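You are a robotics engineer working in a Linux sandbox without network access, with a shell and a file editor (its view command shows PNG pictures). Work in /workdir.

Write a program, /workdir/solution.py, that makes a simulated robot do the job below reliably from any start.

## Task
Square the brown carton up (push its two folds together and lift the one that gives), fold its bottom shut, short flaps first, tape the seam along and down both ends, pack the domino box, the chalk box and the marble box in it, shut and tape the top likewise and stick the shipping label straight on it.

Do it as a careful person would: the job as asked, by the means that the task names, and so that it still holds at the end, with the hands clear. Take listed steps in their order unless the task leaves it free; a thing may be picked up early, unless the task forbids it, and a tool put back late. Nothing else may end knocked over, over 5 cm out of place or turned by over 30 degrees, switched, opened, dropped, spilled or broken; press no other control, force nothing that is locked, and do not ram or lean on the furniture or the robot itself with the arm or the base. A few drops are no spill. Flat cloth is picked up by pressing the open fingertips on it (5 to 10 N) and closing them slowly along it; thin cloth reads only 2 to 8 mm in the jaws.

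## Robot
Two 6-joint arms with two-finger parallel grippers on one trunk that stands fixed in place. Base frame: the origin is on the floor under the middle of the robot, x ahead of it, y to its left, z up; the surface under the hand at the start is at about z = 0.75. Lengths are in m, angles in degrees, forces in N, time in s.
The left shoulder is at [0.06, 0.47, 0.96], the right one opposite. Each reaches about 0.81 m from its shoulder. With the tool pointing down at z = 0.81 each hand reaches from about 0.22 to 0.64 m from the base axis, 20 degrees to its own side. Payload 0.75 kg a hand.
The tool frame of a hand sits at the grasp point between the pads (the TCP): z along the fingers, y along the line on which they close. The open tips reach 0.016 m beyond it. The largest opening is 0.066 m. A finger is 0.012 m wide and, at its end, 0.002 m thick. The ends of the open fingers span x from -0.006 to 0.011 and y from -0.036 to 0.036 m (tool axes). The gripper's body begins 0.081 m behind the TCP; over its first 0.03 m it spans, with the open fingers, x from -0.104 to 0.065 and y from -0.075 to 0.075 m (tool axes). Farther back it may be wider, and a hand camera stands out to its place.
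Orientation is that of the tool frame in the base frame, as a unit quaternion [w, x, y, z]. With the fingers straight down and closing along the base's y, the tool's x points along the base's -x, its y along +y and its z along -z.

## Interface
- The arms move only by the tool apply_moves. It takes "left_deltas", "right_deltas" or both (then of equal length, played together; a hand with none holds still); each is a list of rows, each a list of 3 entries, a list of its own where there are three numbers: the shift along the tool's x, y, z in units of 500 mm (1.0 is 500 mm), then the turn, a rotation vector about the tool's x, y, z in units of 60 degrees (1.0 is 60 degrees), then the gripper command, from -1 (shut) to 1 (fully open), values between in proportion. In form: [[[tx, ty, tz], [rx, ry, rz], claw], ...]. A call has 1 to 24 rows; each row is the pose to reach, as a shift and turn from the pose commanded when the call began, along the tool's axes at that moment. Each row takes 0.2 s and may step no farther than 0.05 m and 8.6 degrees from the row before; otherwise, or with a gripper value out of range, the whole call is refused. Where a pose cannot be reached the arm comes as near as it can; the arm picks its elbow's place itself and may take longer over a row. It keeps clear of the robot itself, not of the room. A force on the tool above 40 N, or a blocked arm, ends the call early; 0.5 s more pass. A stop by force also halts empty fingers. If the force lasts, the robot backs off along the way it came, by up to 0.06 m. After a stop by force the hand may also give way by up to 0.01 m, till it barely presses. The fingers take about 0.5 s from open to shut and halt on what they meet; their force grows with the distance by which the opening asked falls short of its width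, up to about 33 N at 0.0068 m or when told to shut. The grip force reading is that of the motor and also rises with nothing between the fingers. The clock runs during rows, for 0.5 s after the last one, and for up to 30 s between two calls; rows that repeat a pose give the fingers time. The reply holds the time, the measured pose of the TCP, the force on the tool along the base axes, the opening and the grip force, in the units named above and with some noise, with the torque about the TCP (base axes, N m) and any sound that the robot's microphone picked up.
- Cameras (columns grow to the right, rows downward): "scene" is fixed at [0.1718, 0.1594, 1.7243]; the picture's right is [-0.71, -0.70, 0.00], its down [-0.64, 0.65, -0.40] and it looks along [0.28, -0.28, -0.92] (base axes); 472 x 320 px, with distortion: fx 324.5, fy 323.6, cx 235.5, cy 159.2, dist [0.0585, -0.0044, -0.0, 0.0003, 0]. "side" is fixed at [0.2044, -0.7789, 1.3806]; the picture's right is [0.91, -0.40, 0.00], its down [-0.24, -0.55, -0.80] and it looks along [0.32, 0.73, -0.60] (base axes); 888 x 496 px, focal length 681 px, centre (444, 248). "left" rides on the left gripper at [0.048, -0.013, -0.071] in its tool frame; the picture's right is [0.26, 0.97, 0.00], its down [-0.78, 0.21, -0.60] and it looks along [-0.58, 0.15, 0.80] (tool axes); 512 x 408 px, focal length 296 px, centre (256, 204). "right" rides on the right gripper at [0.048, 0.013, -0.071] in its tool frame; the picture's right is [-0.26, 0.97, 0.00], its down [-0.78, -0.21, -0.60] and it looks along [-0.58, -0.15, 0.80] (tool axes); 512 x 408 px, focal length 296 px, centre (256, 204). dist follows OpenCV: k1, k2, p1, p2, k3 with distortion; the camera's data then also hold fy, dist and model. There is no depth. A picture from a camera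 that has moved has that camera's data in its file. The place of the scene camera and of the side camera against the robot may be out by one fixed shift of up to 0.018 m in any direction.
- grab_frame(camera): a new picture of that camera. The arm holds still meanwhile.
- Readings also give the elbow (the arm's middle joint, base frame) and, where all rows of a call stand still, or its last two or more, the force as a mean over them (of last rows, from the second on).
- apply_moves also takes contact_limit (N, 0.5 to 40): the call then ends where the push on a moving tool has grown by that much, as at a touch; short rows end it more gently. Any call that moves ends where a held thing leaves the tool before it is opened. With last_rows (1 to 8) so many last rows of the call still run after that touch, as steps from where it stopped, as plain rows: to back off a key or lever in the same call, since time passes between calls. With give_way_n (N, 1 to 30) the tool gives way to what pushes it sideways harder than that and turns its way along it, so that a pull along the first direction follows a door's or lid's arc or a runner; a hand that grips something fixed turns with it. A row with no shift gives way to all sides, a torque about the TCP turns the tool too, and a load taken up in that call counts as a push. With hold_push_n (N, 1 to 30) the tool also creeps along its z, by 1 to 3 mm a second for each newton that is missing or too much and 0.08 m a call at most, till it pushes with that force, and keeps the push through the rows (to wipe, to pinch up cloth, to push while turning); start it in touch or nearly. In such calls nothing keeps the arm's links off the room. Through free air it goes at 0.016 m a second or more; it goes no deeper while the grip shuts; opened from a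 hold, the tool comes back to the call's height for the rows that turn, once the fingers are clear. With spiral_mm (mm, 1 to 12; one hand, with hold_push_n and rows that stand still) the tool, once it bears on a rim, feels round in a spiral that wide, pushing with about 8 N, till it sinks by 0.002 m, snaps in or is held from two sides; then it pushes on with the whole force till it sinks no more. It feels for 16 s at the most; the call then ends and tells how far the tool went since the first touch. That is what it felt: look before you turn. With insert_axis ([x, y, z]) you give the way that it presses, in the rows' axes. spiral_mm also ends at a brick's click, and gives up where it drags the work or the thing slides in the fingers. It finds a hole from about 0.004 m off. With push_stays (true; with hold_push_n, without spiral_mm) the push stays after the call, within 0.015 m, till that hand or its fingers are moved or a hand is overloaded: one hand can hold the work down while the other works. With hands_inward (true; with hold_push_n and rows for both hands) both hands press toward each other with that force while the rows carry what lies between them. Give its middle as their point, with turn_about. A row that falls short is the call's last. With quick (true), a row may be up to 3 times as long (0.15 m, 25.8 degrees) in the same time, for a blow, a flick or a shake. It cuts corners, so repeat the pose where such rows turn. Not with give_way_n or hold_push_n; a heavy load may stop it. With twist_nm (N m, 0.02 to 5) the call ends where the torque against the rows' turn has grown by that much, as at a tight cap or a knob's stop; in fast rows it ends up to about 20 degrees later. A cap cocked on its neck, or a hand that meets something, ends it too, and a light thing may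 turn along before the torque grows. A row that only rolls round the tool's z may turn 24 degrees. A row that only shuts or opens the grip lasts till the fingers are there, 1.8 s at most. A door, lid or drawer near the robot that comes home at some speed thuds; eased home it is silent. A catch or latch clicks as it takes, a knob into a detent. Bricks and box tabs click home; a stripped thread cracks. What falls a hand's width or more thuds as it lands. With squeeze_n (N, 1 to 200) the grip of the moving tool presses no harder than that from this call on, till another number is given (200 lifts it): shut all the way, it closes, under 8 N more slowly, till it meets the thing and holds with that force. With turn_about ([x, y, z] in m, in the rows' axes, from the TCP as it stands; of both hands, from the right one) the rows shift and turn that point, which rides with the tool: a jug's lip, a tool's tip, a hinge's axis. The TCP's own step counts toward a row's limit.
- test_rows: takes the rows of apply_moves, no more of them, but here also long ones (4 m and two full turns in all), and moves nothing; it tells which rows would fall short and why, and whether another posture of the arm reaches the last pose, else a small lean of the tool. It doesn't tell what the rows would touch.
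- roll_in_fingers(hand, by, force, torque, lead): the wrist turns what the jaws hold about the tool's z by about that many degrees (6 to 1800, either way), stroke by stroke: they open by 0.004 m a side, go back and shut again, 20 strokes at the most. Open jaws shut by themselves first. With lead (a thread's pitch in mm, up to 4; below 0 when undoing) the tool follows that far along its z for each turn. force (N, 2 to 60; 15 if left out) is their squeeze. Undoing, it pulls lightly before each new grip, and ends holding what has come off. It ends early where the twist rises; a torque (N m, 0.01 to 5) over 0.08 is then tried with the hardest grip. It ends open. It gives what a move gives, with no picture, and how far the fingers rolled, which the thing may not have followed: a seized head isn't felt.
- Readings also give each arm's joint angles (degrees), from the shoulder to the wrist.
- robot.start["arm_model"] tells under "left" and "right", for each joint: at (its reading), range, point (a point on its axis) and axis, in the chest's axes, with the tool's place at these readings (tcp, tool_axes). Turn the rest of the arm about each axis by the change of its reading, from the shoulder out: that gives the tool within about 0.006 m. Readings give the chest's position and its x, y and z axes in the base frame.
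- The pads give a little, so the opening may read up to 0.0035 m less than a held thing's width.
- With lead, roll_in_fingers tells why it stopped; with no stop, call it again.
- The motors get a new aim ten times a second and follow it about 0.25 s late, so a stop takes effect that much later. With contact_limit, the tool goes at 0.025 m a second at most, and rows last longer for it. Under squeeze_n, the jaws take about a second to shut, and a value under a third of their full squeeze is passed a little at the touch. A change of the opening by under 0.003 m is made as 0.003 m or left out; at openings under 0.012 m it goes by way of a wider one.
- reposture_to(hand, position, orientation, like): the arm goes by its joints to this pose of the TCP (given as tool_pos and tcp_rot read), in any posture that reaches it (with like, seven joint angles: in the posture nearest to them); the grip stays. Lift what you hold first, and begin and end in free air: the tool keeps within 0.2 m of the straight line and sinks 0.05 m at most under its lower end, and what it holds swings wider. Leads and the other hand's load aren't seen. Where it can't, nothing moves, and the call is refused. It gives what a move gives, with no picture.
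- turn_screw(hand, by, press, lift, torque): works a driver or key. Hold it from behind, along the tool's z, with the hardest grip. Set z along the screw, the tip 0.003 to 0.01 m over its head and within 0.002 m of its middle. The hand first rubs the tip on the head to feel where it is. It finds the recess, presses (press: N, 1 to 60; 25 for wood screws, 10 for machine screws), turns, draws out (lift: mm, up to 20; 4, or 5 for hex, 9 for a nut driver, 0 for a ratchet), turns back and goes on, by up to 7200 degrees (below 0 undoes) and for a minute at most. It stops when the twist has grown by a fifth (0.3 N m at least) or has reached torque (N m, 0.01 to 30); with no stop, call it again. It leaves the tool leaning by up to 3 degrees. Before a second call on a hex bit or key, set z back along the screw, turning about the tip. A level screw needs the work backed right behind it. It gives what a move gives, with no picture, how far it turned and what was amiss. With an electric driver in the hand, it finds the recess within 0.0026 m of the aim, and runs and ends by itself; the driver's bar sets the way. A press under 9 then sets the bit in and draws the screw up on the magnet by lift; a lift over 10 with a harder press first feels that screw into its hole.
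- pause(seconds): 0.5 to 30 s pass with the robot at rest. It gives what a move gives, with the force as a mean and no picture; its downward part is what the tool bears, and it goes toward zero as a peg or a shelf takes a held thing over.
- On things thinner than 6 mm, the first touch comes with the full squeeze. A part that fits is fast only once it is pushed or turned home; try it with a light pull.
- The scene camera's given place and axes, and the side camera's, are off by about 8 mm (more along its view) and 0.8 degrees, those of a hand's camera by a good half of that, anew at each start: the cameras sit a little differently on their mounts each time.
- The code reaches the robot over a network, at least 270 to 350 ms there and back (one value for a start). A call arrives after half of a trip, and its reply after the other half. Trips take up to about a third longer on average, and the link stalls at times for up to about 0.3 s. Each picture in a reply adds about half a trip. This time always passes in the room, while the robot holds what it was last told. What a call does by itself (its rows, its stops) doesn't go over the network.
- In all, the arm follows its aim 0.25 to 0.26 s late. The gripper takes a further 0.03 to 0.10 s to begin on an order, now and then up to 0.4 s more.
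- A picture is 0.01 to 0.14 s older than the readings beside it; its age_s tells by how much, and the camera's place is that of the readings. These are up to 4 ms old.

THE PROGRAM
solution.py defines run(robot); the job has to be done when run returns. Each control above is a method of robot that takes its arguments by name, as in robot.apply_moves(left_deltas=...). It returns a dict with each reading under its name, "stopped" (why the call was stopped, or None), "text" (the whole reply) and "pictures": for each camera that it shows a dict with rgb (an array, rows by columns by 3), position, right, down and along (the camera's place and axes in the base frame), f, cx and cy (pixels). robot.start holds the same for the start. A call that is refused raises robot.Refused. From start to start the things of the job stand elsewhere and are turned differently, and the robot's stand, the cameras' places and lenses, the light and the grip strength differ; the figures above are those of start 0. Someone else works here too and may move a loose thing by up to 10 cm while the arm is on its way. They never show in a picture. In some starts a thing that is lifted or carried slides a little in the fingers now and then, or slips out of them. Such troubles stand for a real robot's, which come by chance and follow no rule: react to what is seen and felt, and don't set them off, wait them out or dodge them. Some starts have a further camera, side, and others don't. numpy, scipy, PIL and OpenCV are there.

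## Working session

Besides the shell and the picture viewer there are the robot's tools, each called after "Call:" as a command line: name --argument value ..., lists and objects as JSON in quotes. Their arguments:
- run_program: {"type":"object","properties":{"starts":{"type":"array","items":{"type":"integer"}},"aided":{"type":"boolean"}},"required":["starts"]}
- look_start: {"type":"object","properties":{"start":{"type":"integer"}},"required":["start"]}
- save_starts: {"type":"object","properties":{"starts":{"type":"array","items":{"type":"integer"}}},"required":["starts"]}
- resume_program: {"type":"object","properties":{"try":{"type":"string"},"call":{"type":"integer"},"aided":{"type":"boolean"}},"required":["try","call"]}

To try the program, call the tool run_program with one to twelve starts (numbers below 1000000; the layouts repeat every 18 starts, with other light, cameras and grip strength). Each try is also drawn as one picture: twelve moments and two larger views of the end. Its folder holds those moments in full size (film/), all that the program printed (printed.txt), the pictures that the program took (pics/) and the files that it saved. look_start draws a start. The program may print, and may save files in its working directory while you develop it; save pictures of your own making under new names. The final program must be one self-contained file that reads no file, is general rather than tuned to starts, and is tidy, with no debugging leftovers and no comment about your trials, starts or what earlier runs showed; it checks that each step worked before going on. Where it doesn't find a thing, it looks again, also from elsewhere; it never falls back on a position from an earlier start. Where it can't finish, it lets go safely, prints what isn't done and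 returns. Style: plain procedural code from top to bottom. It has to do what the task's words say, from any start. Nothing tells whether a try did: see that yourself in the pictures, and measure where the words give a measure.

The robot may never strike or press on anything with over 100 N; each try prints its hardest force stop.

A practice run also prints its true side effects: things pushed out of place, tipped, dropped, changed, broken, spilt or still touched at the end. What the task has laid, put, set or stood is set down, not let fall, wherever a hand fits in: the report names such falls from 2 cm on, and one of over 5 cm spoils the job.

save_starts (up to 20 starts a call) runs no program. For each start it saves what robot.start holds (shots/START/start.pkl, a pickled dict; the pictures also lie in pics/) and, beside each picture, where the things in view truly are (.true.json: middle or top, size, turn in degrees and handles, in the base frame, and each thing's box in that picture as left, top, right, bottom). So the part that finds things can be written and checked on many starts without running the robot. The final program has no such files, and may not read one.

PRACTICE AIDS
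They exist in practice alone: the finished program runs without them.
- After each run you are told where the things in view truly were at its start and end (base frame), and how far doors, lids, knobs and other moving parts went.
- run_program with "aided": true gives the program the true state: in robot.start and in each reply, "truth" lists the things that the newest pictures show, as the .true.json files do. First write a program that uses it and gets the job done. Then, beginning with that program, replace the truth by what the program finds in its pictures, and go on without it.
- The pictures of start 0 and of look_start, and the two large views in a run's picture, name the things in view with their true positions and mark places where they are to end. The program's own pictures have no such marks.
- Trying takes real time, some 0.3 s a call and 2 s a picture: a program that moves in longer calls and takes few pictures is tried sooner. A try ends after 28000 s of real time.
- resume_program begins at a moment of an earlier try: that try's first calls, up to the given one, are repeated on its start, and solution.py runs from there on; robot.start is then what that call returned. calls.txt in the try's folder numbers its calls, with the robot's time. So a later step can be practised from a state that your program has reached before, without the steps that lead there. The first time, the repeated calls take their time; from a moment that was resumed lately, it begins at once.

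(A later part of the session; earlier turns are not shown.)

```bash
cd /workdir && cat src/j_tape.py
```

```text
# ---------------------------------------------------------------- taping

GRIP = np.array([-0.083, -0.0255, 0.022])       # where the lying gun is gripped
NOSE = np.array([0.104, -0.067, 0])             # the corner on which it is tipped up
GUN_MIDDLE = np.array([-0.01, -0.017, 0.029])
GUN_WAY = np.array([(-10, -12, 115, 90, 55, 130), (-5, -12, 115, 90, 20, 90), (0, -12, 90, 45, 16, 45), (0, -12, 74, 0, 16, 0),
                    (0, -12, 106, 0, -16, 0), (0, -12, 95, -85, -40, 88.0)])        # turns the wrist over, the gun on edge
GUN_LEAN = 8        # the hand leans on the handle so that its camera sees the handle's end
GUN_EDGES = np.concatenate([        # what that camera sees of the held gun: the roll, the handle, its foot and the plate
    ring_edges((0.0015, 0.003, 0.052), 0.0556, 16, 165, 230), ring_edges((0.0015, 0.003, 0.052), 0.0392, 8, 165, 230),
    ring_edges((0.0017, 0.0029, 0.048), 0.0382, 7, 165, 225),
    line_edges((-0.0604, -0.0147, 0.0185), (-0.063, -0.0126, 0.0368), (-0.0692, -0.0138, 0.0407), (-0.1095, -0.0149, 0.0422), piece=0.005),
    line_edges((-0.1095, -0.0149, 0.0422), (-0.186, -0.0146, 0.042), piece=0.01),
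    line_edges((-0.095, -0.0352, 0.03), (-0.178, -0.0353, 0.031), piece=0.01),
    line_edges((-0.191, -0.018, 0.0422), (-0.191, -0.033, 0.0418), piece=0.004),
    line_edges((-0.0575, -0.0138, 0.013), (-0.0575, -0.035, 0.013), piece=0.005),
    line_edges((-0.035, -0.0419, 0.0045), (-0.076, -0.0378, 0.0043), piece=0.005)])
END, TOP = LONG + CARD + 0.012, HIGH + 0.014       # the roller's middle on an end wall and on the top


def gun_axes(tilt, t):
    """The axes of the upright gun whose nose points down and by `tilt` toward t, the way that it tapes."""
    return axes_zx(np.cross(Z, t), t * sind(tilt) - Z * cosd(tilt))


def gun_in_hand(x):
    """The gun's place in the right hand when its handle is shifted by x[:3] and turned by x[3:] in the jaws."""
    R = turn(x[3:]) @ np.diag([1.0, -1, -1])
    return x[:3] - R @ GRIP, R


def hold_gun(x):
    """Note how the gun sits in the right hand."""
    p, R = gun_in_hand(x)
    S['right'].update(seat=x, held=(p, R), point=p + R @ ROLLER, load=p + SHAPES['gun'][0][::3, 0] @ R.T)


def see_gun():
    """See how far the hanging gun has slid and swung in the jaws since it was last seen."""
    def model(x):
        at, axes = gun_in_hand(x)
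        return moved((GUN_EDGES, []), p + R @ at, R @ axes)

    check(gap('right') > 0.015, 'the gun has slipped out of the hand')
    shot = dict(still_picture('right'), masks=[])
    p, R = shot['tool']
    fits = [refine([shot], model, S['right']['seat'] + (slide, 0, deep, -1.5, -swung, 0), (0.0004, 0.0001, 0.0003, 0.2, 0.3, 0.15),
                   blurs=(4, 2.5, 1.6, 1)) for slide, deep, swung in product((-0.003, 0.003, 0.009), (-0.003, 0.001), (-1, 2, 5, 8))]
    x = max(fits, key=lambda fit: fit[2])[0]
    hold_gun(np.array([x[0] + 0.002, 0, x[2] + 0.002, 0, x[4], 0]))


def with_gun(spot, point, axes):
    """The right hand's pose that brings a spot of the gun to a point."""
    p, R = S['right']['held']
    return (*placed(point, axes @ R.T, p + R @ spot), -1.0)


def tipping(x, roll, swing):
    """The right hand's poses from the gun lying at x to the gun in the air. It is too heavy to be lifted level."""
    flat, t = about_z(x[YAW]), heading(x[YAW] + 180 - swing)
    first, last, nose = flat @ turn(X * roll), gun_axes(-62, t), x[:3] + flat @ NOSE
    poses = [with_gun(GRIP, x[:3] + flat @ GRIP, first)]
    for _, axes in between((nose, first), (nose, last), 16):
        poses.append(with_gun(NOSE, nose + Z * 0.01 * np.sqrt(1 - axes[2, 2] ** 2), axes))
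    return poses + between(poses[-1], with_gun(NOSE, nose + Z * 0.15, gun_axes(-72, t)), 6)


def take_gun():
    """Pick the gun up and bring it over the table's far side. Gives where it lay and how it was taken."""
    def poses_of(option):
        poses = tipping(S['things']['gun'], *option)
        return [backed(poses[0], 0.1, 0.05)] + poses[::2]

    gripped = np.r_[np.zeros(4), GUN_LEAN, 0]
    options = [(abs(roll) / 20 + abs(swing - 30) / 60, (roll, swing)) for roll in (0, 6, 11) for swing in (0, 15, 30, 45, 60)]
    for _ in range(4):
        S['right']['held'] = gun_in_hand(gripped)
        option = reach_for('gun', 'right', lambda: options, poses_of)
        move(right=poses_of(option)[0])
        x = S['things'].pop('gun')
        poses = tipping(x, *option)
        move(right=(*poses[0][:2], claw(0.05)), step=0.02, hold=1)
        set_grip('right', -1, hold=4, squeeze_n=200)
        hold_gun(gripped)
        S['right']['squeeze'] = max(S['read']['right_grasp_force'], 15)
        if 0.015 < gap('right') < 0.028 and carry('right', poses[1:17]):
            S['right']['weight'] = Z * 4.5, S['right']['held'][1] @ (GUN_MIDDLE - GRIP)
            if carry('right', poses[17:]):
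                way = [S['right']['aim'], *(GUN_WAY if S['right']['aim'][4] > 0 else GUN_WAY[-1:])]
                swing_joints('right', way[1:])
                return x, option, way
        empty('right')
        set_grip('right', claw(0.05))
        move(right=backed(aim('right'), 0.08, 0.05))
        S['things']['gun'] = x
        find('gun')
    raise Failed('the gun cannot be picked up')


def put_gun_back(x, option, way):
    swing_joints('right', way[::-1])
    poses = tipping(x, *option)[::-1]
    follow(right=poses[:7])
    empty('right')
    follow(right=poses[7:], hold=1)
    set_grip('right', claw(0.05), hold=3)
    S['things']['gun'] = x
    move(right=backed(poses[-1], 0.1, 0.05))


def rolling(near, up, tilt, push=0 * Z):
    """The right hand's pose with the gun's roller at this place from the carton's middle.

    A push across the gun prises the jaws apart and swings it to the left; the hand makes up for both."""
    middle, t, w = seam()
    roller, (lift, bearing) = middle + t * near + w * S['aside'] + Z * up, S['right']['weight']
    p, R, grip = with_gun(ROLLER, roller, gun_axes(tilt, t))
    strain = (np.cross(roller - p, push) + np.cross(R @ bearing, lift)) @ w / S['right']['squeeze']
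    twist = np.sign(strain) * np.interp(abs(strain), (0.02, 0.028, 0.035, 0.058), (0, 3, 8, 25))
    return p - w * 0.0003 * max(twist, 0), turn(w * twist) @ R, grip, push


def roll_tape(first, last, push):
    """Roll between two places with a growing push, and again harder till tape is heard to come off. Gives the last push."""
    for harder in (1, 1.22, 1.45):
        move(right=rolling(*first, push * harder), step=0.004, hold=1)
        S['heard'] = ''
        move(right=rolling(*last, push * harder * 1.16), step=0.006, hold=1)
        if 'rip' in S['heard'].rpartition('snap')[2]:
            return push * harder * 1.16
    return None


def end_push():
    """The roller's push on the far end: enough for the tape to take, and little enough for the jaws."""
    return seam()[1] * np.clip(0.19 * S['right']['squeeze'], 4, 4.8)


def start_tape():
    """Roll the tape up the far end and lead it over the corner. It takes only on the seam's line; False if it does not."""
    swing_joints('right', [inverse('right', *rolling(-END - 0.025, 0.13, 10)[:2], near=GUN_WAY[-1])])
    for _ in range(2):
        see_gun()
        move(right=rolling(-END - 0.014, -0.006, 14), step=0.02, hold=1)
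        push = roll_tape((-END, -0.006, 14), (-END, 0.034, 14), end_push())
        if push is not None:
            move(right=rolling(-END, TOP - 0.014, 14, push * 1.04), step=0.006)
            move(right=rolling(-END - 0.004, TOP + 0.022, 14), step=0.008, hold=1)
            see_gun()
            move(right=rolling(-END, TOP + 0.024, 8), step=0.008)
            move(right=rolling(-END + 0.025, TOP + 0.016, -10), step=0.012)
            return True
        move(right=rolling(-END - 0.02, TOP, 14), step=0.006)
    return False


def cut_tape():
    """Roll down the near end and tip the gun till its blade cuts."""
    move(right=rolling(END - 0.008, TOP + 0.003, -54), step=0.016)
    move(right=rolling(END + 0.008, TOP - 0.004, -54), step=0.004)
    move(right=rolling(END + 0.006, TOP - 0.022, -54), step=0.004)
    push = roll_tape((END, TOP - 0.022, -54), (END, -0.006, -54), -end_push())
    S['heard'] = ''
    for tilt in (-48, -42, -36, -30, -24):
        if push is not None and 'snap' not in S['heard']:
            move(right=rolling(END, -0.006, tilt, push * 0.9), step=0.008, hold=1)
    move(right=rolling(END + 0.04, 0, -30), step=0.008, hold=1)
    move(right=rolling(END + 0.02, 0.12, -25))


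def lay_tape():
    """Roll the tape up the far end, along the seam and down the near end. The left hand lets go once the tape holds."""
    _, t, w = seam()
    if not start_tape() or roll_tape((-END + 0.025, TOP, -10), (-0.025, TOP, -18), -Z * 7.5) is None:
        return shift('right', Z * 0.1)
    lift_off('left', Z * 0.05 + w * 0.06 + t * 0.02)
    press('left', [pressing(0, 0.06, R) for R in from_left((9, 20, 32, -5), (49, 57))])
    roll_tape((-0.025, TOP, -18), (END - 0.014, TOP, -36), -Z * 7.5)
    cut_tape()
    lift_off('left', Z * 0.1 + w * 0.1)
    park('left')


def tape_shown(shots, points, normal):
    """How much deeper the colour is at points of the seam's line, on both its sides, than on the card beside them."""
    spots = points[:, None, None] + np.outer((-0.052, -0.044, -0.007, 0.007, 0.044, 0.052), seam()[2])[:, None]
    best = np.full(len(points), -np.inf)
    for shot in shots:
        level, pixels = np.log(cv2.blur(shot['rgb'], (3, 3)).astype(np.float32) + 10), project(shot, spots[:, :, 0])
        depth = sample(level[..., 0] - level[..., 2], pixels)[..., 0]
        seen = sample(free_view(shot), pixels).min((1, 2)) * (unit(shot['p'] - points.mean(0)) @ normal > 0.25)
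        best = np.maximum(best, np.where(seen > 0, depth[:, 2:4].min(1) - np.median(depth[:, [0, 1, 4, 5]], 1), -np.inf))
    return best


def taped():
    """Whether the tape lies on all of the seam and down both ends."""
    shots = see_carton()
    middle, t, w = seam()
    shown = []
    for hand, out in (('left', t), ('right', -t)):
        points = middle + out * (LONG + CARD) + np.outer((0.022, 0.03, 0.038), Z)
        shots.append(look(hand, np.vstack([points - w * 0.06, points + w * 0.06]), 0.25, 50, out))
        shown.append(tape_shown(shots, points, out))
    shown.append(tape_shown(shots, middle + Z * (HIGH + 0.002) + np.outer(np.linspace(-0.1, 0.1, 21), t), Z))
    return (np.concatenate(shown) > 0.12).all()


def tape_seam():
    """Tape the seam of the flaps that the left hand holds down, and again where the tape does not show all along."""
    for S['aside'] in (0, 0, -0.005, 0.005):
        if not S['left']['push'].any():
            hold_seam()
        see_carton(['right'])
        taken = take_gun()
        try:
            lay_tape()
        finally:
            put_gun_back(*taken)
        if not S['left']['push'].any() and taped():
            return
    raise Failed('the tape does not lie along all of the seam')


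def close_end():
    """Fold the carton's upper end shut and tape it."""
    fold_short_flaps()
    fold_long_flaps()
    tape_seam()
```

```bash
cd /workdir && cat src/a_base.py
```

```text
from itertools import groupby, product

import cv2
import numpy as np
from scipy.sparse.csgraph import dijkstra
from scipy.spatial.distance import cdist
from scipy.spatial.transform import Rotation

HANDS = ('left', 'right')
X, Y, Z = np.eye(3)
S = {}          # what is known: the robot, its last readings, its calibration, the things


class Failed(Exception):
    """A step of the job that could not be done."""


def check(condition, complaint):
    if not condition:
        raise Failed(complaint)


# ---------------------------------------------------------------- geometry

def sind(a):
    return np.sin(np.radians(a))


def cosd(a):
    return np.cos(np.radians(a))


def norm(v):
    return float(np.linalg.norm(v))


def unit(v):
    return np.asarray(v, float) / norm(v)


def ramp(x, a, b):
    """Goes from 0 at a to 1 at b."""
    return np.clip((x - a) / (b - a), 0, 1)


def wrap(a, period=360):
    return (a + period / 2) % period - period / 2


def heading(a):
    return np.array([cosd(a), sind(a), 0.0])


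def yaw_of(v):
    return float(np.degrees(np.arctan2(v[1], v[0])))


def turn(degrees):
    """Rotation matrix of a rotation vector in degrees."""
    return cv2.Rodrigues(np.radians(np.array(degrees, float)))[0]


def turn_of(R):
    return np.degrees(Rotation.from_matrix(R).as_rotvec())


def axes_zy(z, y):
    """Tool axes with the fingers along z, closing as near along y as can be."""
    z = unit(z)
    y = unit(y - z * np.dot(y, z))
    return np.column_stack([np.cross(y, z), y, z])


def axes_zx(z, x):
    z = unit(z)
    x = unit(x - z * np.dot(x, z))
    return np.column_stack([x, np.cross(z, x), z])


def placed(point, R, offset):
    """The tool pose that brings the tool's point `offset` to `point`."""
    return point - R @ np.asarray(offset, float), R


def shifted(target, by):
    """A pose with its grip, shifted and without any push."""
    return (target[0] + by, *target[1:3])


def backed(target, far, width=0.04):
    """A pose drawn back along the fingers, with these open."""
    return target[0] - target[1][:, 2] * far, target[1], claw(width)


# ---------------------------------------------------------------- the arms

LIMITS = np.array([[-175, 175], [-104, 70], [2, 178], [-175, 175], [-105, 126], [-175, 175]], float)
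STIFFNESS = np.array([3.7, 3.7, 3.7, 0.9, 1.7, 0.18])      # N m for a degree
UPPER, FORE, HAND, BEND = 0.30594, 0.3, 0.1997, 11.31
SIDE = {'left': -1, 'right': 1}
OTHER = {'left': 'right', 'right': 'left'}
TIP = 0.016


def about_z(a):
    c, s = cosd(a), sind(a)
    return np.array([[c, -s, 0], [s, c, 0], [0, 0, 1.0]])


def about_y(a):
    c, s = cosd(a), sind(a)
    return np.array([[c, 0, s], [0, 1.0, 0], [-s, 0, c]])


def shoulder(hand):
    return np.array([0.06, -SIDE[hand] * 0.47, 0.96])


def links(hand, q):
    """Elbow, wrist, TCP and tool axes at the joint angles q."""
    s = SIDE[hand]
    A = about_z(s * q[0])
    B = A @ about_y(q[1] + q[2])
    R = B @ about_z(s * q[3]) @ about_y(q[4]) @ about_z(s * q[5])
    elbow = shoulder(hand) + A @ about_y(q[1] + BEND)[:, 2] * UPPER
    wrist = elbow + B[:, 2] * FORE
    return elbow, wrist, wrist + R[:, 2] * HAND, R


def forward(hand, q):
    return links(hand, q)[2:]


def inverse(hand, p, R, near=None, margin=0.0):
    """Joint angles for a tool pose, in the posture nearest to `near`; None if there are none."""
    s = SIDE[hand]
    d = p - R[:, 2] * HAND - shoulder(hand)
    reach = norm(d)
    if not 0.1 < reach < UPPER + FORE - 0.002 - margin * 0.002:
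        return None
    azimuth = yaw_of(d)
    down = np.degrees(np.arccos(d[2] / reach))
    q2 = down - BEND - np.degrees(np.arccos((UPPER ** 2 + reach ** 2 - FORE ** 2) / (2 * UPPER * reach)))
    pitch = down + np.degrees(np.arccos((FORE ** 2 + reach ** 2 - UPPER ** 2) / (2 * FORE * reach)))
    W = (about_z(azimuth) @ about_y(pitch)).T @ R
    found = []
    for f in (1, -1):
        q = np.array([s * azimuth, q2, pitch - q2, s * yaw_of(f * W[:, 2]),
                      f * np.degrees(np.arccos(np.clip(W[2, 2], -1, 1))), s * yaw_of([-f * W[2, 0], f * W[2, 1]])])
        if (q >= LIMITS[:, 0] + margin).all() and (q <= LIMITS[:, 1] - margin).all():
            found.append(q)
    near = np.array([30, 0, 90, 0, 90, 0]) if near is None else near
    return min(found, key=lambda q: np.abs(q - near).sum()) if found else None


def read_pose(hand):
    w, x, y, z = S['read'][hand + '_tcp_rot']
    return np.array(S['read'][hand + '_tool_pos']), Rotation.from_quat([x, y, z, w]).as_matrix()


def read_joints(hand):
    coarse = np.delete(S['read'][hand + '_joint angles'], 2)
    fine = inverse(hand, *read_pose(hand), near=coarse)
    return coarse if fine is None or np.abs(fine - coarse).max() > 0.5 else fine


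def joints(hand):
    """The true joint angles: the readings plus their calibrated offsets."""
    return read_joints(hand) + S[hand]['offset']


def pose(hand):
    return forward(hand, joints(hand))


def aim(hand):
    """What the hand was last told: position, axes, grip and push."""
    return (*forward(hand, S[hand]['aim']), S[hand]['grip'], S[hand]['push'])


def gap(hand):
    return S['read'][hand + '_finger_gap']


def claw(width):
    return float(np.clip(2 * width / 0.066 - 1, -1, 1))


def call(name, **arguments):
    reply = getattr(S['robot'], name)(**arguments)
    if 'time' in reply:
        S['read'] = reply
        S['heard'] += ''.join(line for line in reply['text'].split('\n') if line.startswith('heard'))
    return reply


def trailing(hand, q, way):
    """How far the soft joints stay behind their command when they move in the senses `way`."""
    elbow, wrist, tcp, _ = links(hand, q)
    out = heading(SIDE[hand] * q[0])
    load = 9.81 * np.dot(0.85 * elbow + 0.99 * wrist + 0.36 * tcp - 2.2 * shoulder(hand), out)
    friction = np.array([0.17, 0.1 + 0.16 * load, 0.32, 0.23, 0.29, 0.23]) * S[hand]['friction']
    return friction * way + np.array([0, -0.06 - 0.17 * load, -0.5, 0.05, 0.12, 0])


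def yielding(hand, q, forces):
    """How far the soft joints give way where the hand exerts forces: a list of (force, its point in tool axes)."""
    elbow, wrist, tcp, R = links(hand, q)
    s = SIDE[hand]
    across, fore = about_z(s * q[0])[:, 1], unit(wrist - elbow)
    axes = np.array([s * Z, across, across, s * fore, turn(fore * s * q[3]) @ across, s * R[:, 2]])
    origins = np.array([shoulder(hand), shoulder(hand), elbow, wrist, wrist, wrist])
    return sum((axes * np.cross(tcp + R @ point - origins, force)).sum(1) for force, point in forces) / STIFFNESS


def reposture(hand, q, command):
    """Have the robot take an arm to the joint angles q, at which its tool reads as `command`."""
    call('reposture_to', hand=hand, position=command[0].tolist(), like=np.insert(q - S[hand]['offset'], 2, 0).tolist(),
         orientation=np.roll(Rotation.from_matrix(command[1]).as_quat(), 1).tolist())
    S[hand].update(command=command, aim=q, way=np.zeros(6), push=np.zeros(3))


def sync(hand):
    """Command the pose where the arm stands, so that the commanded pose is known exactly."""
    try:
        reposture(hand, joints(hand), read_pose(hand))
    except S['robot'].Refused:
        S[hand].update(command=read_pose(hand), aim=joints(hand), way=np.zeros(6), push=np.zeros(3))


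def rows_of(hand, commands):
    p0, R0 = S[hand]['command']
    return [[(R0.T @ (p - p0) / 0.5).tolist(), (turn_of(R0.T @ R) / 60).tolist(), float(g)] for p, R, g in commands]


def empty(hand):
    """Note that a hand holds nothing and pushes with its fingertips."""
    S[hand].update(point=np.array([0, 0, TIP]), weight=(np.zeros(3), np.zeros(3)), load=None)


def idle(hand):
    return S[hand]['load'] is None and not S[hand]['push'].any()


def play(tracks, **options):
    """Run lists of (true joint angles, grip, push) for one or both arms. False if the robot stopped early."""
    commands = {hand: [] for hand in tracks}
    last = {hand: S[hand]['command'] for hand in tracks}
    for hand in tracks:
        S[hand]['aim'] = joints(hand)
    for k in range(max(len(track) for track in tracks.values())):
        goal, parts = {}, 1
        for hand, track in tracks.items():
            q, grip, push = track[min(k, len(track) - 1)]
            arm = S[hand]
            arm['way'] = np.clip(arm['way'] + (q - arm['aim']) / 0.25, -1, 1)
            arm.update(aim=q, grip=grip, push=push)
            given = yielding(hand, q, [(push, arm['point']), arm['weight']])
            p, R = forward(hand, q - arm['offset'] + trailing(hand, q, arm['way']) + given)
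            goal[hand] = p, turn_of(last[hand][1].T @ R)
            parts = max(parts, int(norm(p - last[hand][0]) / 0.049) + 1, int(norm(goal[hand][1]) / 8.4) + 1)
        for hand, (p, spin) in goal.items():
            p0, R0 = last[hand]
            commands[hand] += [(p0 + (p - p0) * i / parts, R0 @ turn(spin * i / parts), S[hand]['grip'])
                               for i in range(1, parts + 1)]
            last[hand] = commands[hand][-1][:2]
    for k in range(0, len(commands[hand]), 24):
        reply = call('apply_moves', **{h + '_deltas': rows_of(h, c[k:k + 24]) for h, c in commands.items()}, **options)
        for hand in tracks:
            S[hand]['command'] = commands[hand][k:k + 24][-1][:2]
        if reply['stopped'] or 'out of reach' in reply['text']:
            pressing = {h: [(S[h]['aim'], S[h]['grip'], S[h]['push'])] for h in HANDS if h not in tracks and S[h]['push'].any()}
            for hand in HANDS:
                sync(hand)
            if pressing:
                play(pressing)
            return False
    return True


def track_of(hand, poses):
    """Joint angles, grip and push along a list of (position, axes[, grip[, push]])."""
    q, grip, track = S[hand]['aim'], S[hand]['grip'], []
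    for target in poses:
        q, before = inverse(hand, target[0], target[1], near=q), q
        if q is None or (track and np.abs(q - before).max() > 60):
            raise Failed(f'the {hand} hand cannot reach {np.round(target[0], 3)}')
        grip = target[2] if len(target) > 2 else grip
        track.append((q, grip, target[3] if len(target) > 3 else np.zeros(3)))
    return track


def follow(hold=0, left=None, right=None, **options):
    """Move along lists of poses, one for each row."""
    lists = {hand: poses for hand, poses in zip(HANDS, (left, right)) if poses}
    return play({hand: track_of(hand, poses + poses[-1:] * hold) for hand, poses in lists.items()}, **options)


def between(a, b, count):
    """Poses from a to b. The grip is b's from the first; a push grows or fades on the way."""
    spin = turn_of(a[1].T @ b[1])
    pushes = [end[3] if len(end) > 3 else np.zeros(3) for end in (a, b)]
    return [(a[0] + (b[0] - a[0]) * f, a[1] @ turn(spin * f), *b[2:3],
             *([pushes[0] + (pushes[1] - pushes[0]) * f] if len(b) > 2 else [])) for f in np.arange(1, count + 1) / count]


def rows_needed(a, b, step):
    return int(max(norm(b[0] - a[0]) / step, norm(turn_of(a[1].T @ b[1])) / min(7, step * 250))) + 1


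def move(left=None, right=None, step=0.035, **options):
    """Move one or both tools in a straight line to (position, axes[, grip])."""
    goals = {hand: goal for hand, goal in zip(HANDS, (left, right)) if goal is not None}
    count = max(rows_needed(aim(hand), goal, step) for hand, goal in goals.items())
    return follow(**{hand: between(aim(hand), goal, count) for hand, goal in goals.items()}, **options)


def shift(hand, by, push=None, **options):
    p, R, grip, _ = aim(hand)
    return move(**{hand: (p + by, R, grip, np.zeros(3) if push is None else push)}, **options)


def sweep(poses_at, a, b, step, **options):
    """Move along the poses that a function gives by hand, for values from a to b."""
    poses = [poses_at(value) for value in np.linspace(a, b, int(abs(b - a) / step + 0.99) + 1)[1:]]
    return follow(**{hand: [both[hand] for both in poses] for hand in poses[0]}, **options)


def move_exactly(step=0.004, **goals):
    """Move to poses in free air and make up for what the arms fall short. Gives that extra way by hand."""
    extra = {hand: np.zeros(3) for hand in goals}
    for _ in range(3):
        move(**{hand: shifted(goal, extra[hand]) for hand, goal in goals.items()}, step=step, hold=1)
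        misses = {hand: goal[0] - pose(hand)[0] for hand, goal in goals.items()}
        if max(map(norm, misses.values())) < 0.0012:
            break
        extra = {hand: np.clip(extra[hand] + 0.7 * misses[hand], -0.006, 0.006) for hand in goals}
    return extra


def set_grip(hand, grip, hold=2, **options):
    return play({hand: [(S[hand]['aim'], grip, S[hand]['push'])] * (1 + hold)}, **options)


def joint_track(hand, way, grip, step):
    """Rows that lead by the joints through a list of joint angles."""
    track, grip = [], S[hand]['grip'] if grip is None else grip
    for a, b in zip([S[hand]['aim'], *way], way):
        poses = [forward(hand, q) for q in np.linspace(a, b, 11)]
        count = 10 * max(max(norm(m[0] - n[0]) / step, norm(turn_of(m[1].T @ n[1])) / (190 * step))
                         for m, n in zip(poses, poses[1:]))
        count = int(max(count, np.abs(b - a).max() / 12)) + 1
        track += [(q, grip, np.zeros(3)) for q in np.linspace(a, b, count + 1)[1:]]
    return track


def swing_joints(hand, way, grip=None, step=0.04):
    """Move by the joints through a list of joint angles. Rows cannot turn the wrist over, so the robot does that."""
    for flipped, part in groupby(way, lambda q: q[4] < 0):
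        part = list(part)
        if flipped != (S[hand]['aim'][4] < 0):
            try:
                reposture(hand, part[0], forward(hand, part[0] - S[hand]['offset']))
            except S['robot'].Refused:
                return False
        if not play({hand: joint_track(hand, part, grip, step)}):
            return False
    return True


def carry(hand, poses):
    """Move along poses with something in the hand, going on after a stop. False if it has been lost."""
    for _ in range(3):
        if follow(**{hand: poses}, hold=1) or gap(hand) < 0.001:
            break
        poses = poses[int(np.argmin([rows_needed(aim(hand), target, 0.004) for target in poses])):]
    return gap(hand) >= 0.001
```

```bash
cd /workdir && cat src/k_pack.py src/y_job.py src/z_run.py src/f_look.py
```

```text
# ---------------------------------------------------------------- packing

STOWED = {          # how far toward the carton's near end each box goes, on to which height, and how the hand may lean
    'domino box': (0.032, 0.007, (0, 8)), 'chalk box': (0.035, 0.041, (0, 8)), 'marble box': (-0.0735, 0.007, (22, 27, 32))}


def pack_spot():
    """The carton's place for packing: far to the right, which leaves table that both hands reach."""
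    x = upright(True)
    side = x[:3] + np.outer((-0.06, 0, 0.06), X) - Y * (WIDE + 0.01)
    x[1] -= max([far for far in np.arange(0, 0.101, 0.01) if bare_round(side - Y * far).min() > 0.012] or [0])
    x[YAW] = 0
    return x


def flare_flaps():
    """Bend both long flaps outward at once, so that a hand gets down between them."""
    def flaring(hand, angle, option):
        k = LEFT if hand == 'left' else RIGHT
        return on_edge(k, angle, 0.055, *option, (outward(k) * 2 - Z * 4) * ramp(angle, 5, -22))

    chosen = {hand: approach(hand, list(product((20, 35, 5), (48, 56, 64))), lambda option: [
        shifted(flaring(hand, 8, option), Z * 0.045), flaring(hand, 0, option), flaring(hand, -62, option)]) for hand in HANDS}

    def poses_at(angle, up=0.0):
        return {hand: shifted(flaring(hand, angle, chosen[hand]), Z * up) if up else flaring(hand, angle, chosen[hand]) for hand in HANDS}

    move(**poses_at(8, 0.005), step=0.012)
    sweep(poses_at, 5, -62, 4, hold=1)
    sweep(lambda angle: poses_at(angle, 0.002), -62, -25, 6)
    move(**poses_at(-25, 0.05))


def grasps(name, leans):
    """Ways to hold a box by its sides: the tool's pose in the box's axes, which may be turned to look alike."""
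    return [(*placed(Z * (ITEMS[name][2] - 0.014), axes_zx(X * sind(lean) - Z * cosd(lean), X * sense), (0.002, 0, TIP)), more)
            for lean, sense, more in product(leans, (-1, 1), range(0, 360, TOPS[name][4]))]


def holding(place, grasp, grip=-1.0, up=0.0):
    """A hand's pose on a box at this place."""
    return place[:3] + about_z(place[YAW]) @ grasp[0] + Z * up, about_z(place[YAW]) @ grasp[1], grip


def box_poses(name, x, grasp, way):
    """A hand's poses from over a box at x down to it, and with it through the places of a way."""
    x, grip = x + [0, 0, 0, grasp[2]], claw(ITEMS[name][1])
    lifted, over = holding(x, grasp, grip, way[0][2] - x[2]), holding(way[0], grasp, grip)
    return [holding(x, grasp, 1.0, 0.07), holding(x, grasp, 1.0), lifted, *between(lifted, over, 3)] + [
        holding(place, grasp, grip) for place in way[1:]]


def stowing(name):
    """The places of a box on its way down into the carton."""
    (near, floor, _), (middle, t, _) = STOWED[name], seam()
    return [np.r_[(middle + t * near * part)[:2], middle[2] - HIGH - 0.002 + up, yaw_of(-t)]
            for part, up in ((0.6, 0.195), (0.6, 0.08), (1, 0.07), (1, floor - 0.001))]


def stowing_cost(name, x):
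    """What speaks against the right hand packing a box that lies at x."""
    boxes = room(name)
    return min(rate('right', box_poses(name, x, grasp, stowing(name))[:4], boxes)[0] for grasp in grasps(name, STOWED[name][2][:1]))


def pick_box(hand, name, leans, ways):
    """Grip a box and take it to the beginning of the best of some (cost, way) pairs. Gives grasp and way if it is held."""
    def poses_of(option):
        return box_poses(name, S['things'][name], *option)

    options = [(cost + lean / 200, (grasp, way)) for (cost, way), lean in product(ways, leans) for grasp in grasps(name, [lean])]
    option = reach_for(name, hand, lambda: options, poses_of)
    above, at, lifted, *_ = poses_of(option)
    move(**{hand: shifted(at, Z * 0.03)})
    move(**{hand: at}, step=0.01, hold=1)
    if pose(hand)[0][2] < at[0][2] + 0.006:
        set_grip(hand, -1, hold=6, squeeze_n=12)
    if not -0.005 < gap(hand) - ITEMS[name][1] < 0.004:
        set_grip(hand, 1.0)
        move(**{hand: above})
        return None
    over = holding(option[1][0], option[0])
    poses = between(aim(hand), (*lifted[:2], -1.0), rows_needed(at, lifted, 0.02))
    if carry(hand, poses + between(poses[-1], over, rows_needed(lifted, over, 0.025))):
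        S['things'][name] = option[1][0]
        S[hand]['load'] = (points_of(name) - over[0]) @ over[1]
        return option
    find(name)
    return None


def set_box(hand, name, grasp, way):
    """Lower a held box along a way, let go of it and come back."""
    move(**{hand: holding(way[0], grasp)}, step=0.02)
    for place in way[1:]:
        move(**{hand: holding(place, grasp)}, step=0.008 + 0.1 * (place[2] - way[-1][2]), hold=1)
    set_grip(hand, claw(ITEMS[name][1] + 0.011), hold=3)
    empty(hand)
    S['things'][name] = way[-1]
    for place in way[-2::-1]:
        move(**{hand: holding(place, grasp, claw(ITEMS[name][1] + 0.011))}, step=0.02)


def hand_over(name):
    """Set a box down with the left hand on bare table where the right one can take it."""
    boxes, places = room(name, 'table'), []
    for x, y, yaw in product(np.arange(0.24, 0.49, 0.015), np.arange(-0.12, 0.09, 0.01), range(-90, 90, 15)):
        place = np.array([x, y, S['table'] - 0.001, yaw])
        points = model_of(name)(place)[0][:, 0]
        if bare_round(points).min() > 0.01 and clearance((points, 0), boxes) > 0.025:
            places.append(place)
    places = np.random.default_rng(0).permutation(places)[:200]
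    ways = [(stowing_cost(name, place), [place + [0, 0, 0.075, 0], place]) for place in places]
    option = pick_box('left', name, (0, 14, 28), [way for way in ways if way[0] < 2][:50])
    if option:
        set_box('left', name, *option)


def stow(name):
    """Set a box into the carton with the right hand, and see where it has come to lie."""
    option = pick_box('right', name, STOWED[name][2], [(0, stowing(name))])
    if option:
        before = S['things']['carton']
        see_carton(['left'])
        if norm(S['things']['carton'][:2] - before[:2]) < 0.008:
            S['things']['carton'] = before
        set_box('right', name, option[0], stowing(name))
        still_there('carton', ['right'])
        still_there(name, ['right'])


def in_carton(name):
    middle, t, w = seam()
    off = S['things'][name][:3] - middle
    return abs(off @ t) < LONG and abs(off @ w) < WIDE and off[2] < 0


def pack():
    flare_flaps()
    note_flaps(left=-28, right=-28)
    see_carton(flaps=(LEFT, RIGHT))
    for name in ITEMS:
        for _ in range(6):
            if in_carton(name):
                break
            if stowing_cost(name, S['things'][name]) < 3:
                stow(name)
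            else:
                hand_over(name)
        check(in_carton(name), f'the {name} is not in the carton')
    for name in ITEMS:
        del S['things'][name]


# ---------------------------------------------------------------- the job

def close_bottom():
    stand_on_flaps()
    close_end()


def fill():
    turn_over(pack_spot())
    pack()


def close_top():
    stand_carton(upright(True), 0)
    close_end()


STEPS = (('finding the things', survey), ('squaring the carton up', square_up), ('shutting and taping the bottom', close_bottom),
         ('packing the boxes', fill), ('shutting and taping the top', close_top), ('sticking the label on', stick_label))


def let_go(hand):
    """Set down what a hand still holds, and take the hand clear."""
    if S[hand]['load'] is not None:
        p, R = pose(hand)
        shift(hand, Z * (S['table'] - (p + S[hand]['load'] @ R.T)[:, 2].min()), step=0.01, contact_limit=8)
        set_grip(hand, claw(gap(hand) + 0.012), hold=3)
        empty(hand)
    if pose(hand)[0][2] < S['table'] + 0.23:
        lift_off(hand, Z * 0.06)
    park(hand)


def run(robot):
    begin(robot)
    for k, (_, step) in enumerate(STEPS):
        try:
            step()
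        except Exception as trouble:
            print(f'Not done: {"; ".join(name for name, _ in STEPS[k:])}. Reason: {trouble}.')
            break
    else:
        print('The carton is packed, taped and labelled.')
    for hand in HANDS:
        try:
            let_go(hand)
        except Exception as trouble:
            print(f'The {hand} hand stays where it is: {trouble}.')


# ---------------------------------------------------------------- looking

def look(hand, points, far=0.3, lean=30, side=None):
    """A picture of points from about `far`, `lean` degrees from straight above them, if given toward `side`."""
    other, boxes, middle = body(OTHER[hand], joints(OTHER[hand])), room(), points.mean(0)
    mount_p, mount_R = S[hand]['mount']
    options = []
    for slant in range(0, 81, 16):
        for azimuth in range(0, 360 if slant else 1, 30):
            way = heading(azimuth) * sind(slant) + Z * cosd(slant)
            sight = np.linspace(middle + way * 0.1, middle + way * far, 8)
            price = ((slant - lean) / 30) ** 2 + (0 if side is None else 2 * (1 - heading(azimuth) @ side))
            price += 3 * (apart((sight, np.zeros(8)), other) < 0.05) + 3 * (clearance((sight, 0), boxes) < 0.01)
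            for roll, scale in product(range(0, 360, 30), (1, 0.8)):
                view = dict(S[hand]['view'], p=middle + way * far * scale, R=axes_zy(-way, heading(roll)) @ turn(X * -9))
                target = (*placed(view['p'], view['R'] @ mount_R.T, mount_p), 1.0)
                q = inverse(hand, *target[:2], near=S[hand]['aim'], margin=8)
                if q is not None and apart(body(hand, q, 1.0), other) > 0.05:
                    missed = 1 - sample(view['free'], project(view, points)).mean()
                    options.append((price + 6 * missed + 2 * (1 - scale) + 0.1 * effort(q, S[hand]['aim']), target))
    _, way = choose(hand, options, lambda target: [target], boxes, 0.04)
    travel(hand, way[0], 1.0)
    return still_picture(hand)


def points_of(name):
    return shape_at(name)[0][:, 0]


def still_picture(hand):
    """A picture once the arm has come to rest."""
    call('pause', seconds=0.5)
    return picture(hand)


def nearer_hand(points):
    return 'left' if points[:, 1].mean() > -0.05 else 'right'


def find(name):
    """Look for a box, the label or the gun: first where it was last seen, then all over the table."""
    side = 1 - 2 * (name == 'gun')
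    places = [points_of(name)] if name in S['things'] else []
    places += [np.array([[x, sign * y, S['table'] + 0.04]]) for sign in (side, -side)
               for x, y in ((0.45, 0.35), (0.45, 0.1), (0.3, 0.3), (0.45, 0.6), (0.6, 0.3))]
    shots = []
    for points in places:
        shots.append(look(nearer_hand(points), points, 0.33, 10))
        if locate(name, shots):
            shots.append(look(nearer_hand(points_of(name)), points_of(name), 0.28, 20))
            if locate(name, shots[-2:]):
                return
    raise Failed(f'the {name} was not found')


def find_large(name, shots, guess, yaws, steps, bare=0.0):
    """Find the flat carton or the stand by their edges, with more pictures if need be."""
    model = model_of(name)
    for hand in (*HANDS, None):
        places = edge_places(best_shots(shots, model(guess), 5), model, guess, yaws, 0.18, 5, bare)
        x, strength, total = best_fit(name, shots, places, steps)
        if strength > 0.8 and total > 150:
            S['things'][name] = x
            return
        if hand:
            shots = shots + [look(hand, model(guess)[0][::4, 0], 0.4)]
    raise Failed(f'the {name} was not found')


def survey():
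    """Calibrate the arms and find all things of the job, and the bare part of the table."""
    shots = calibrate()
    S['table'] += float(np.median([S['things'][name][2] - BOARD - S['table'] for name in TOPS if locate(name, shots)] or [0]))
    find_large('stand', shots, np.array([0.7, -0.15, S['table'], 0]), (-8, 0, 8), [0.001, 0.001, 0, 0.4])
    bare = (colour_map(shots, WOOD, S['table']) > 0.4) & (CELLS[..., 0] > S['things']['stand'][0] - TABLE_BEFORE_STAND)
    S['bare'] = cv2.distanceTransform(cv2.morphologyEx(bare.astype(np.uint8), cv2.MORPH_CLOSE, np.ones((3, 3))), cv2.DIST_L2, 3) * CELL
    find_large('carton', shots, np.r_[0.42, -0.18, S['table'] + 0.006, 90, 0, 90, 2, np.zeros(8)], range(48, 136, 6),
               [0.001, 0.001, 0, 0.3] + [0] * 11, 0.085)
    for name in TOPS:
        if name not in S['things']:
            find(name)


def flap_angle(shots, x, k, angles):
    """The angle at which one flap of the carton agrees best with the pictures; in doubt the expected one."""
    steps, scores = [slopes(shot, 1.6) for shot in shots], []
    for angle in angles:
        blocks = moved((np.zeros(3), carton_blocks(np.r_[x[:k], angle, x[k + 1:]])), x[:3], carton_axes(x))[1]
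        shape = block_edges(blocks[k - NEAR + 4]), blocks
        found = [edge_strength(shot, step, project(shot, shape[0][in_sight(shot, shape)])) for shot, step in zip(shots, steps)]
        scores.append(sum((strength - 0.6 * seen).sum() for strength, seen in found))
    return angles[int(np.argmax(scores - 14 * ramp(np.abs(angles - x[k]), 3, 24)))]


def see_carton(hands=HANDS, flaps=(), shear=False, guesses=()):
    """Look at the carton and correct its place, the angles of the given flaps and, if asked, that of its walls."""
    model, x = model_of('carton'), S['things']['carton']
    points, hands = points_of('carton')[::6], [hand for hand in hands if idle(hand)]
    steps = np.r_[0.001, 0.001, 0.0004, 0.4, 0, 0, 0.6 * shear, [1.0 * (k in flaps) for k in range(NEAR, NEAR + 8)]]
    shots = [look(hand, points, 0.4, 32, unit([-0.3, -SIDE[hand], 0])) for hand in hands]
    if x[TILT] > 45:
        shots.append(look(hands[-1], points, 0.36, 60, -X))
    for side in (-X, None, None):
        places = [x, *guesses] + [place for guess in (x, *guesses) for place in edge_places(
            shots, model, guess, guess[YAW] + np.arange(-18, 19, 6), 0.12, 3 if guess is x else 1)]
        found = best_fit('carton', shots, places, steps)[0]
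        for k in flaps:
            found[k] = flap_angle(shots, found, k, np.arange(-72, 112, 3))
        found, strength, total = refine(shots, model, found, steps, others_than('carton'), (1.6, 1.2, 0.9))
        if strength > 0.9 and total > 100:
            S['things']['carton'] = found
            return shots
        shots.append(look(hands[len(shots) % len(hands)], points, 0.42, 10 * len(shots), side))
    raise Failed('the carton was not seen where it should be')


def still_there(name, hands):
    """Check from where the hands are that a thing has not moved, and correct its place. If it has, find it anew."""
    x, model, shots = S['things'][name], model_of(name), [still_picture(hand) for hand in hands]
    steps = np.r_[0.001, 0.001, 0, 0.4, np.zeros(len(x) - 4)]
    found, strength, _ = best_fit(name, shots, [x], steps)
    rival = best_fit(name, shots, edge_places(shots, model, x, x[YAW] + np.arange(-12, 13, 6), 0.1, 3), steps)[1]
    near = norm(found[:2] - x[:2]) < 0.008 and abs(found[YAW] - x[YAW]) < 5
    if near and strength > max(0.5 if name == 'carton' else 1.6, 0.85 * rival):
        S['things'][name] = found
        return True
    if name == 'carton':
        see_carton()
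    else:
        find(name)
    return False


def approach(hand, options, poses_of):
    """Take a hand to the first pose of the option that suits its arm best; the earlier ones are preferred."""
    option, way = choose(hand, [(0.15 * k, option) for k, option in enumerate(options)], poses_of, room('carton'))
    travel(hand, way[0], poses_of(option)[0][2])
    return option


def reach_for(name, hand, options, poses_of):
    """Take a hand to the first pose of the best (cost, option) pair that `options` gives, with the thing in its place."""
    doubt = True
    for tries in range(4):
        before = S['things'][name]
        option, way = choose(hand, options(), poses_of, room(name))
        make_room(hand, way)
        travel(hand, way[0], poses_of(option)[0][2])
        if not doubt or tries == 3 or still_there(name, HANDS if name == 'carton' else [hand]):
            return option
        doubt = norm(S['things'][name][:2] - before[:2]) > 0.006
```

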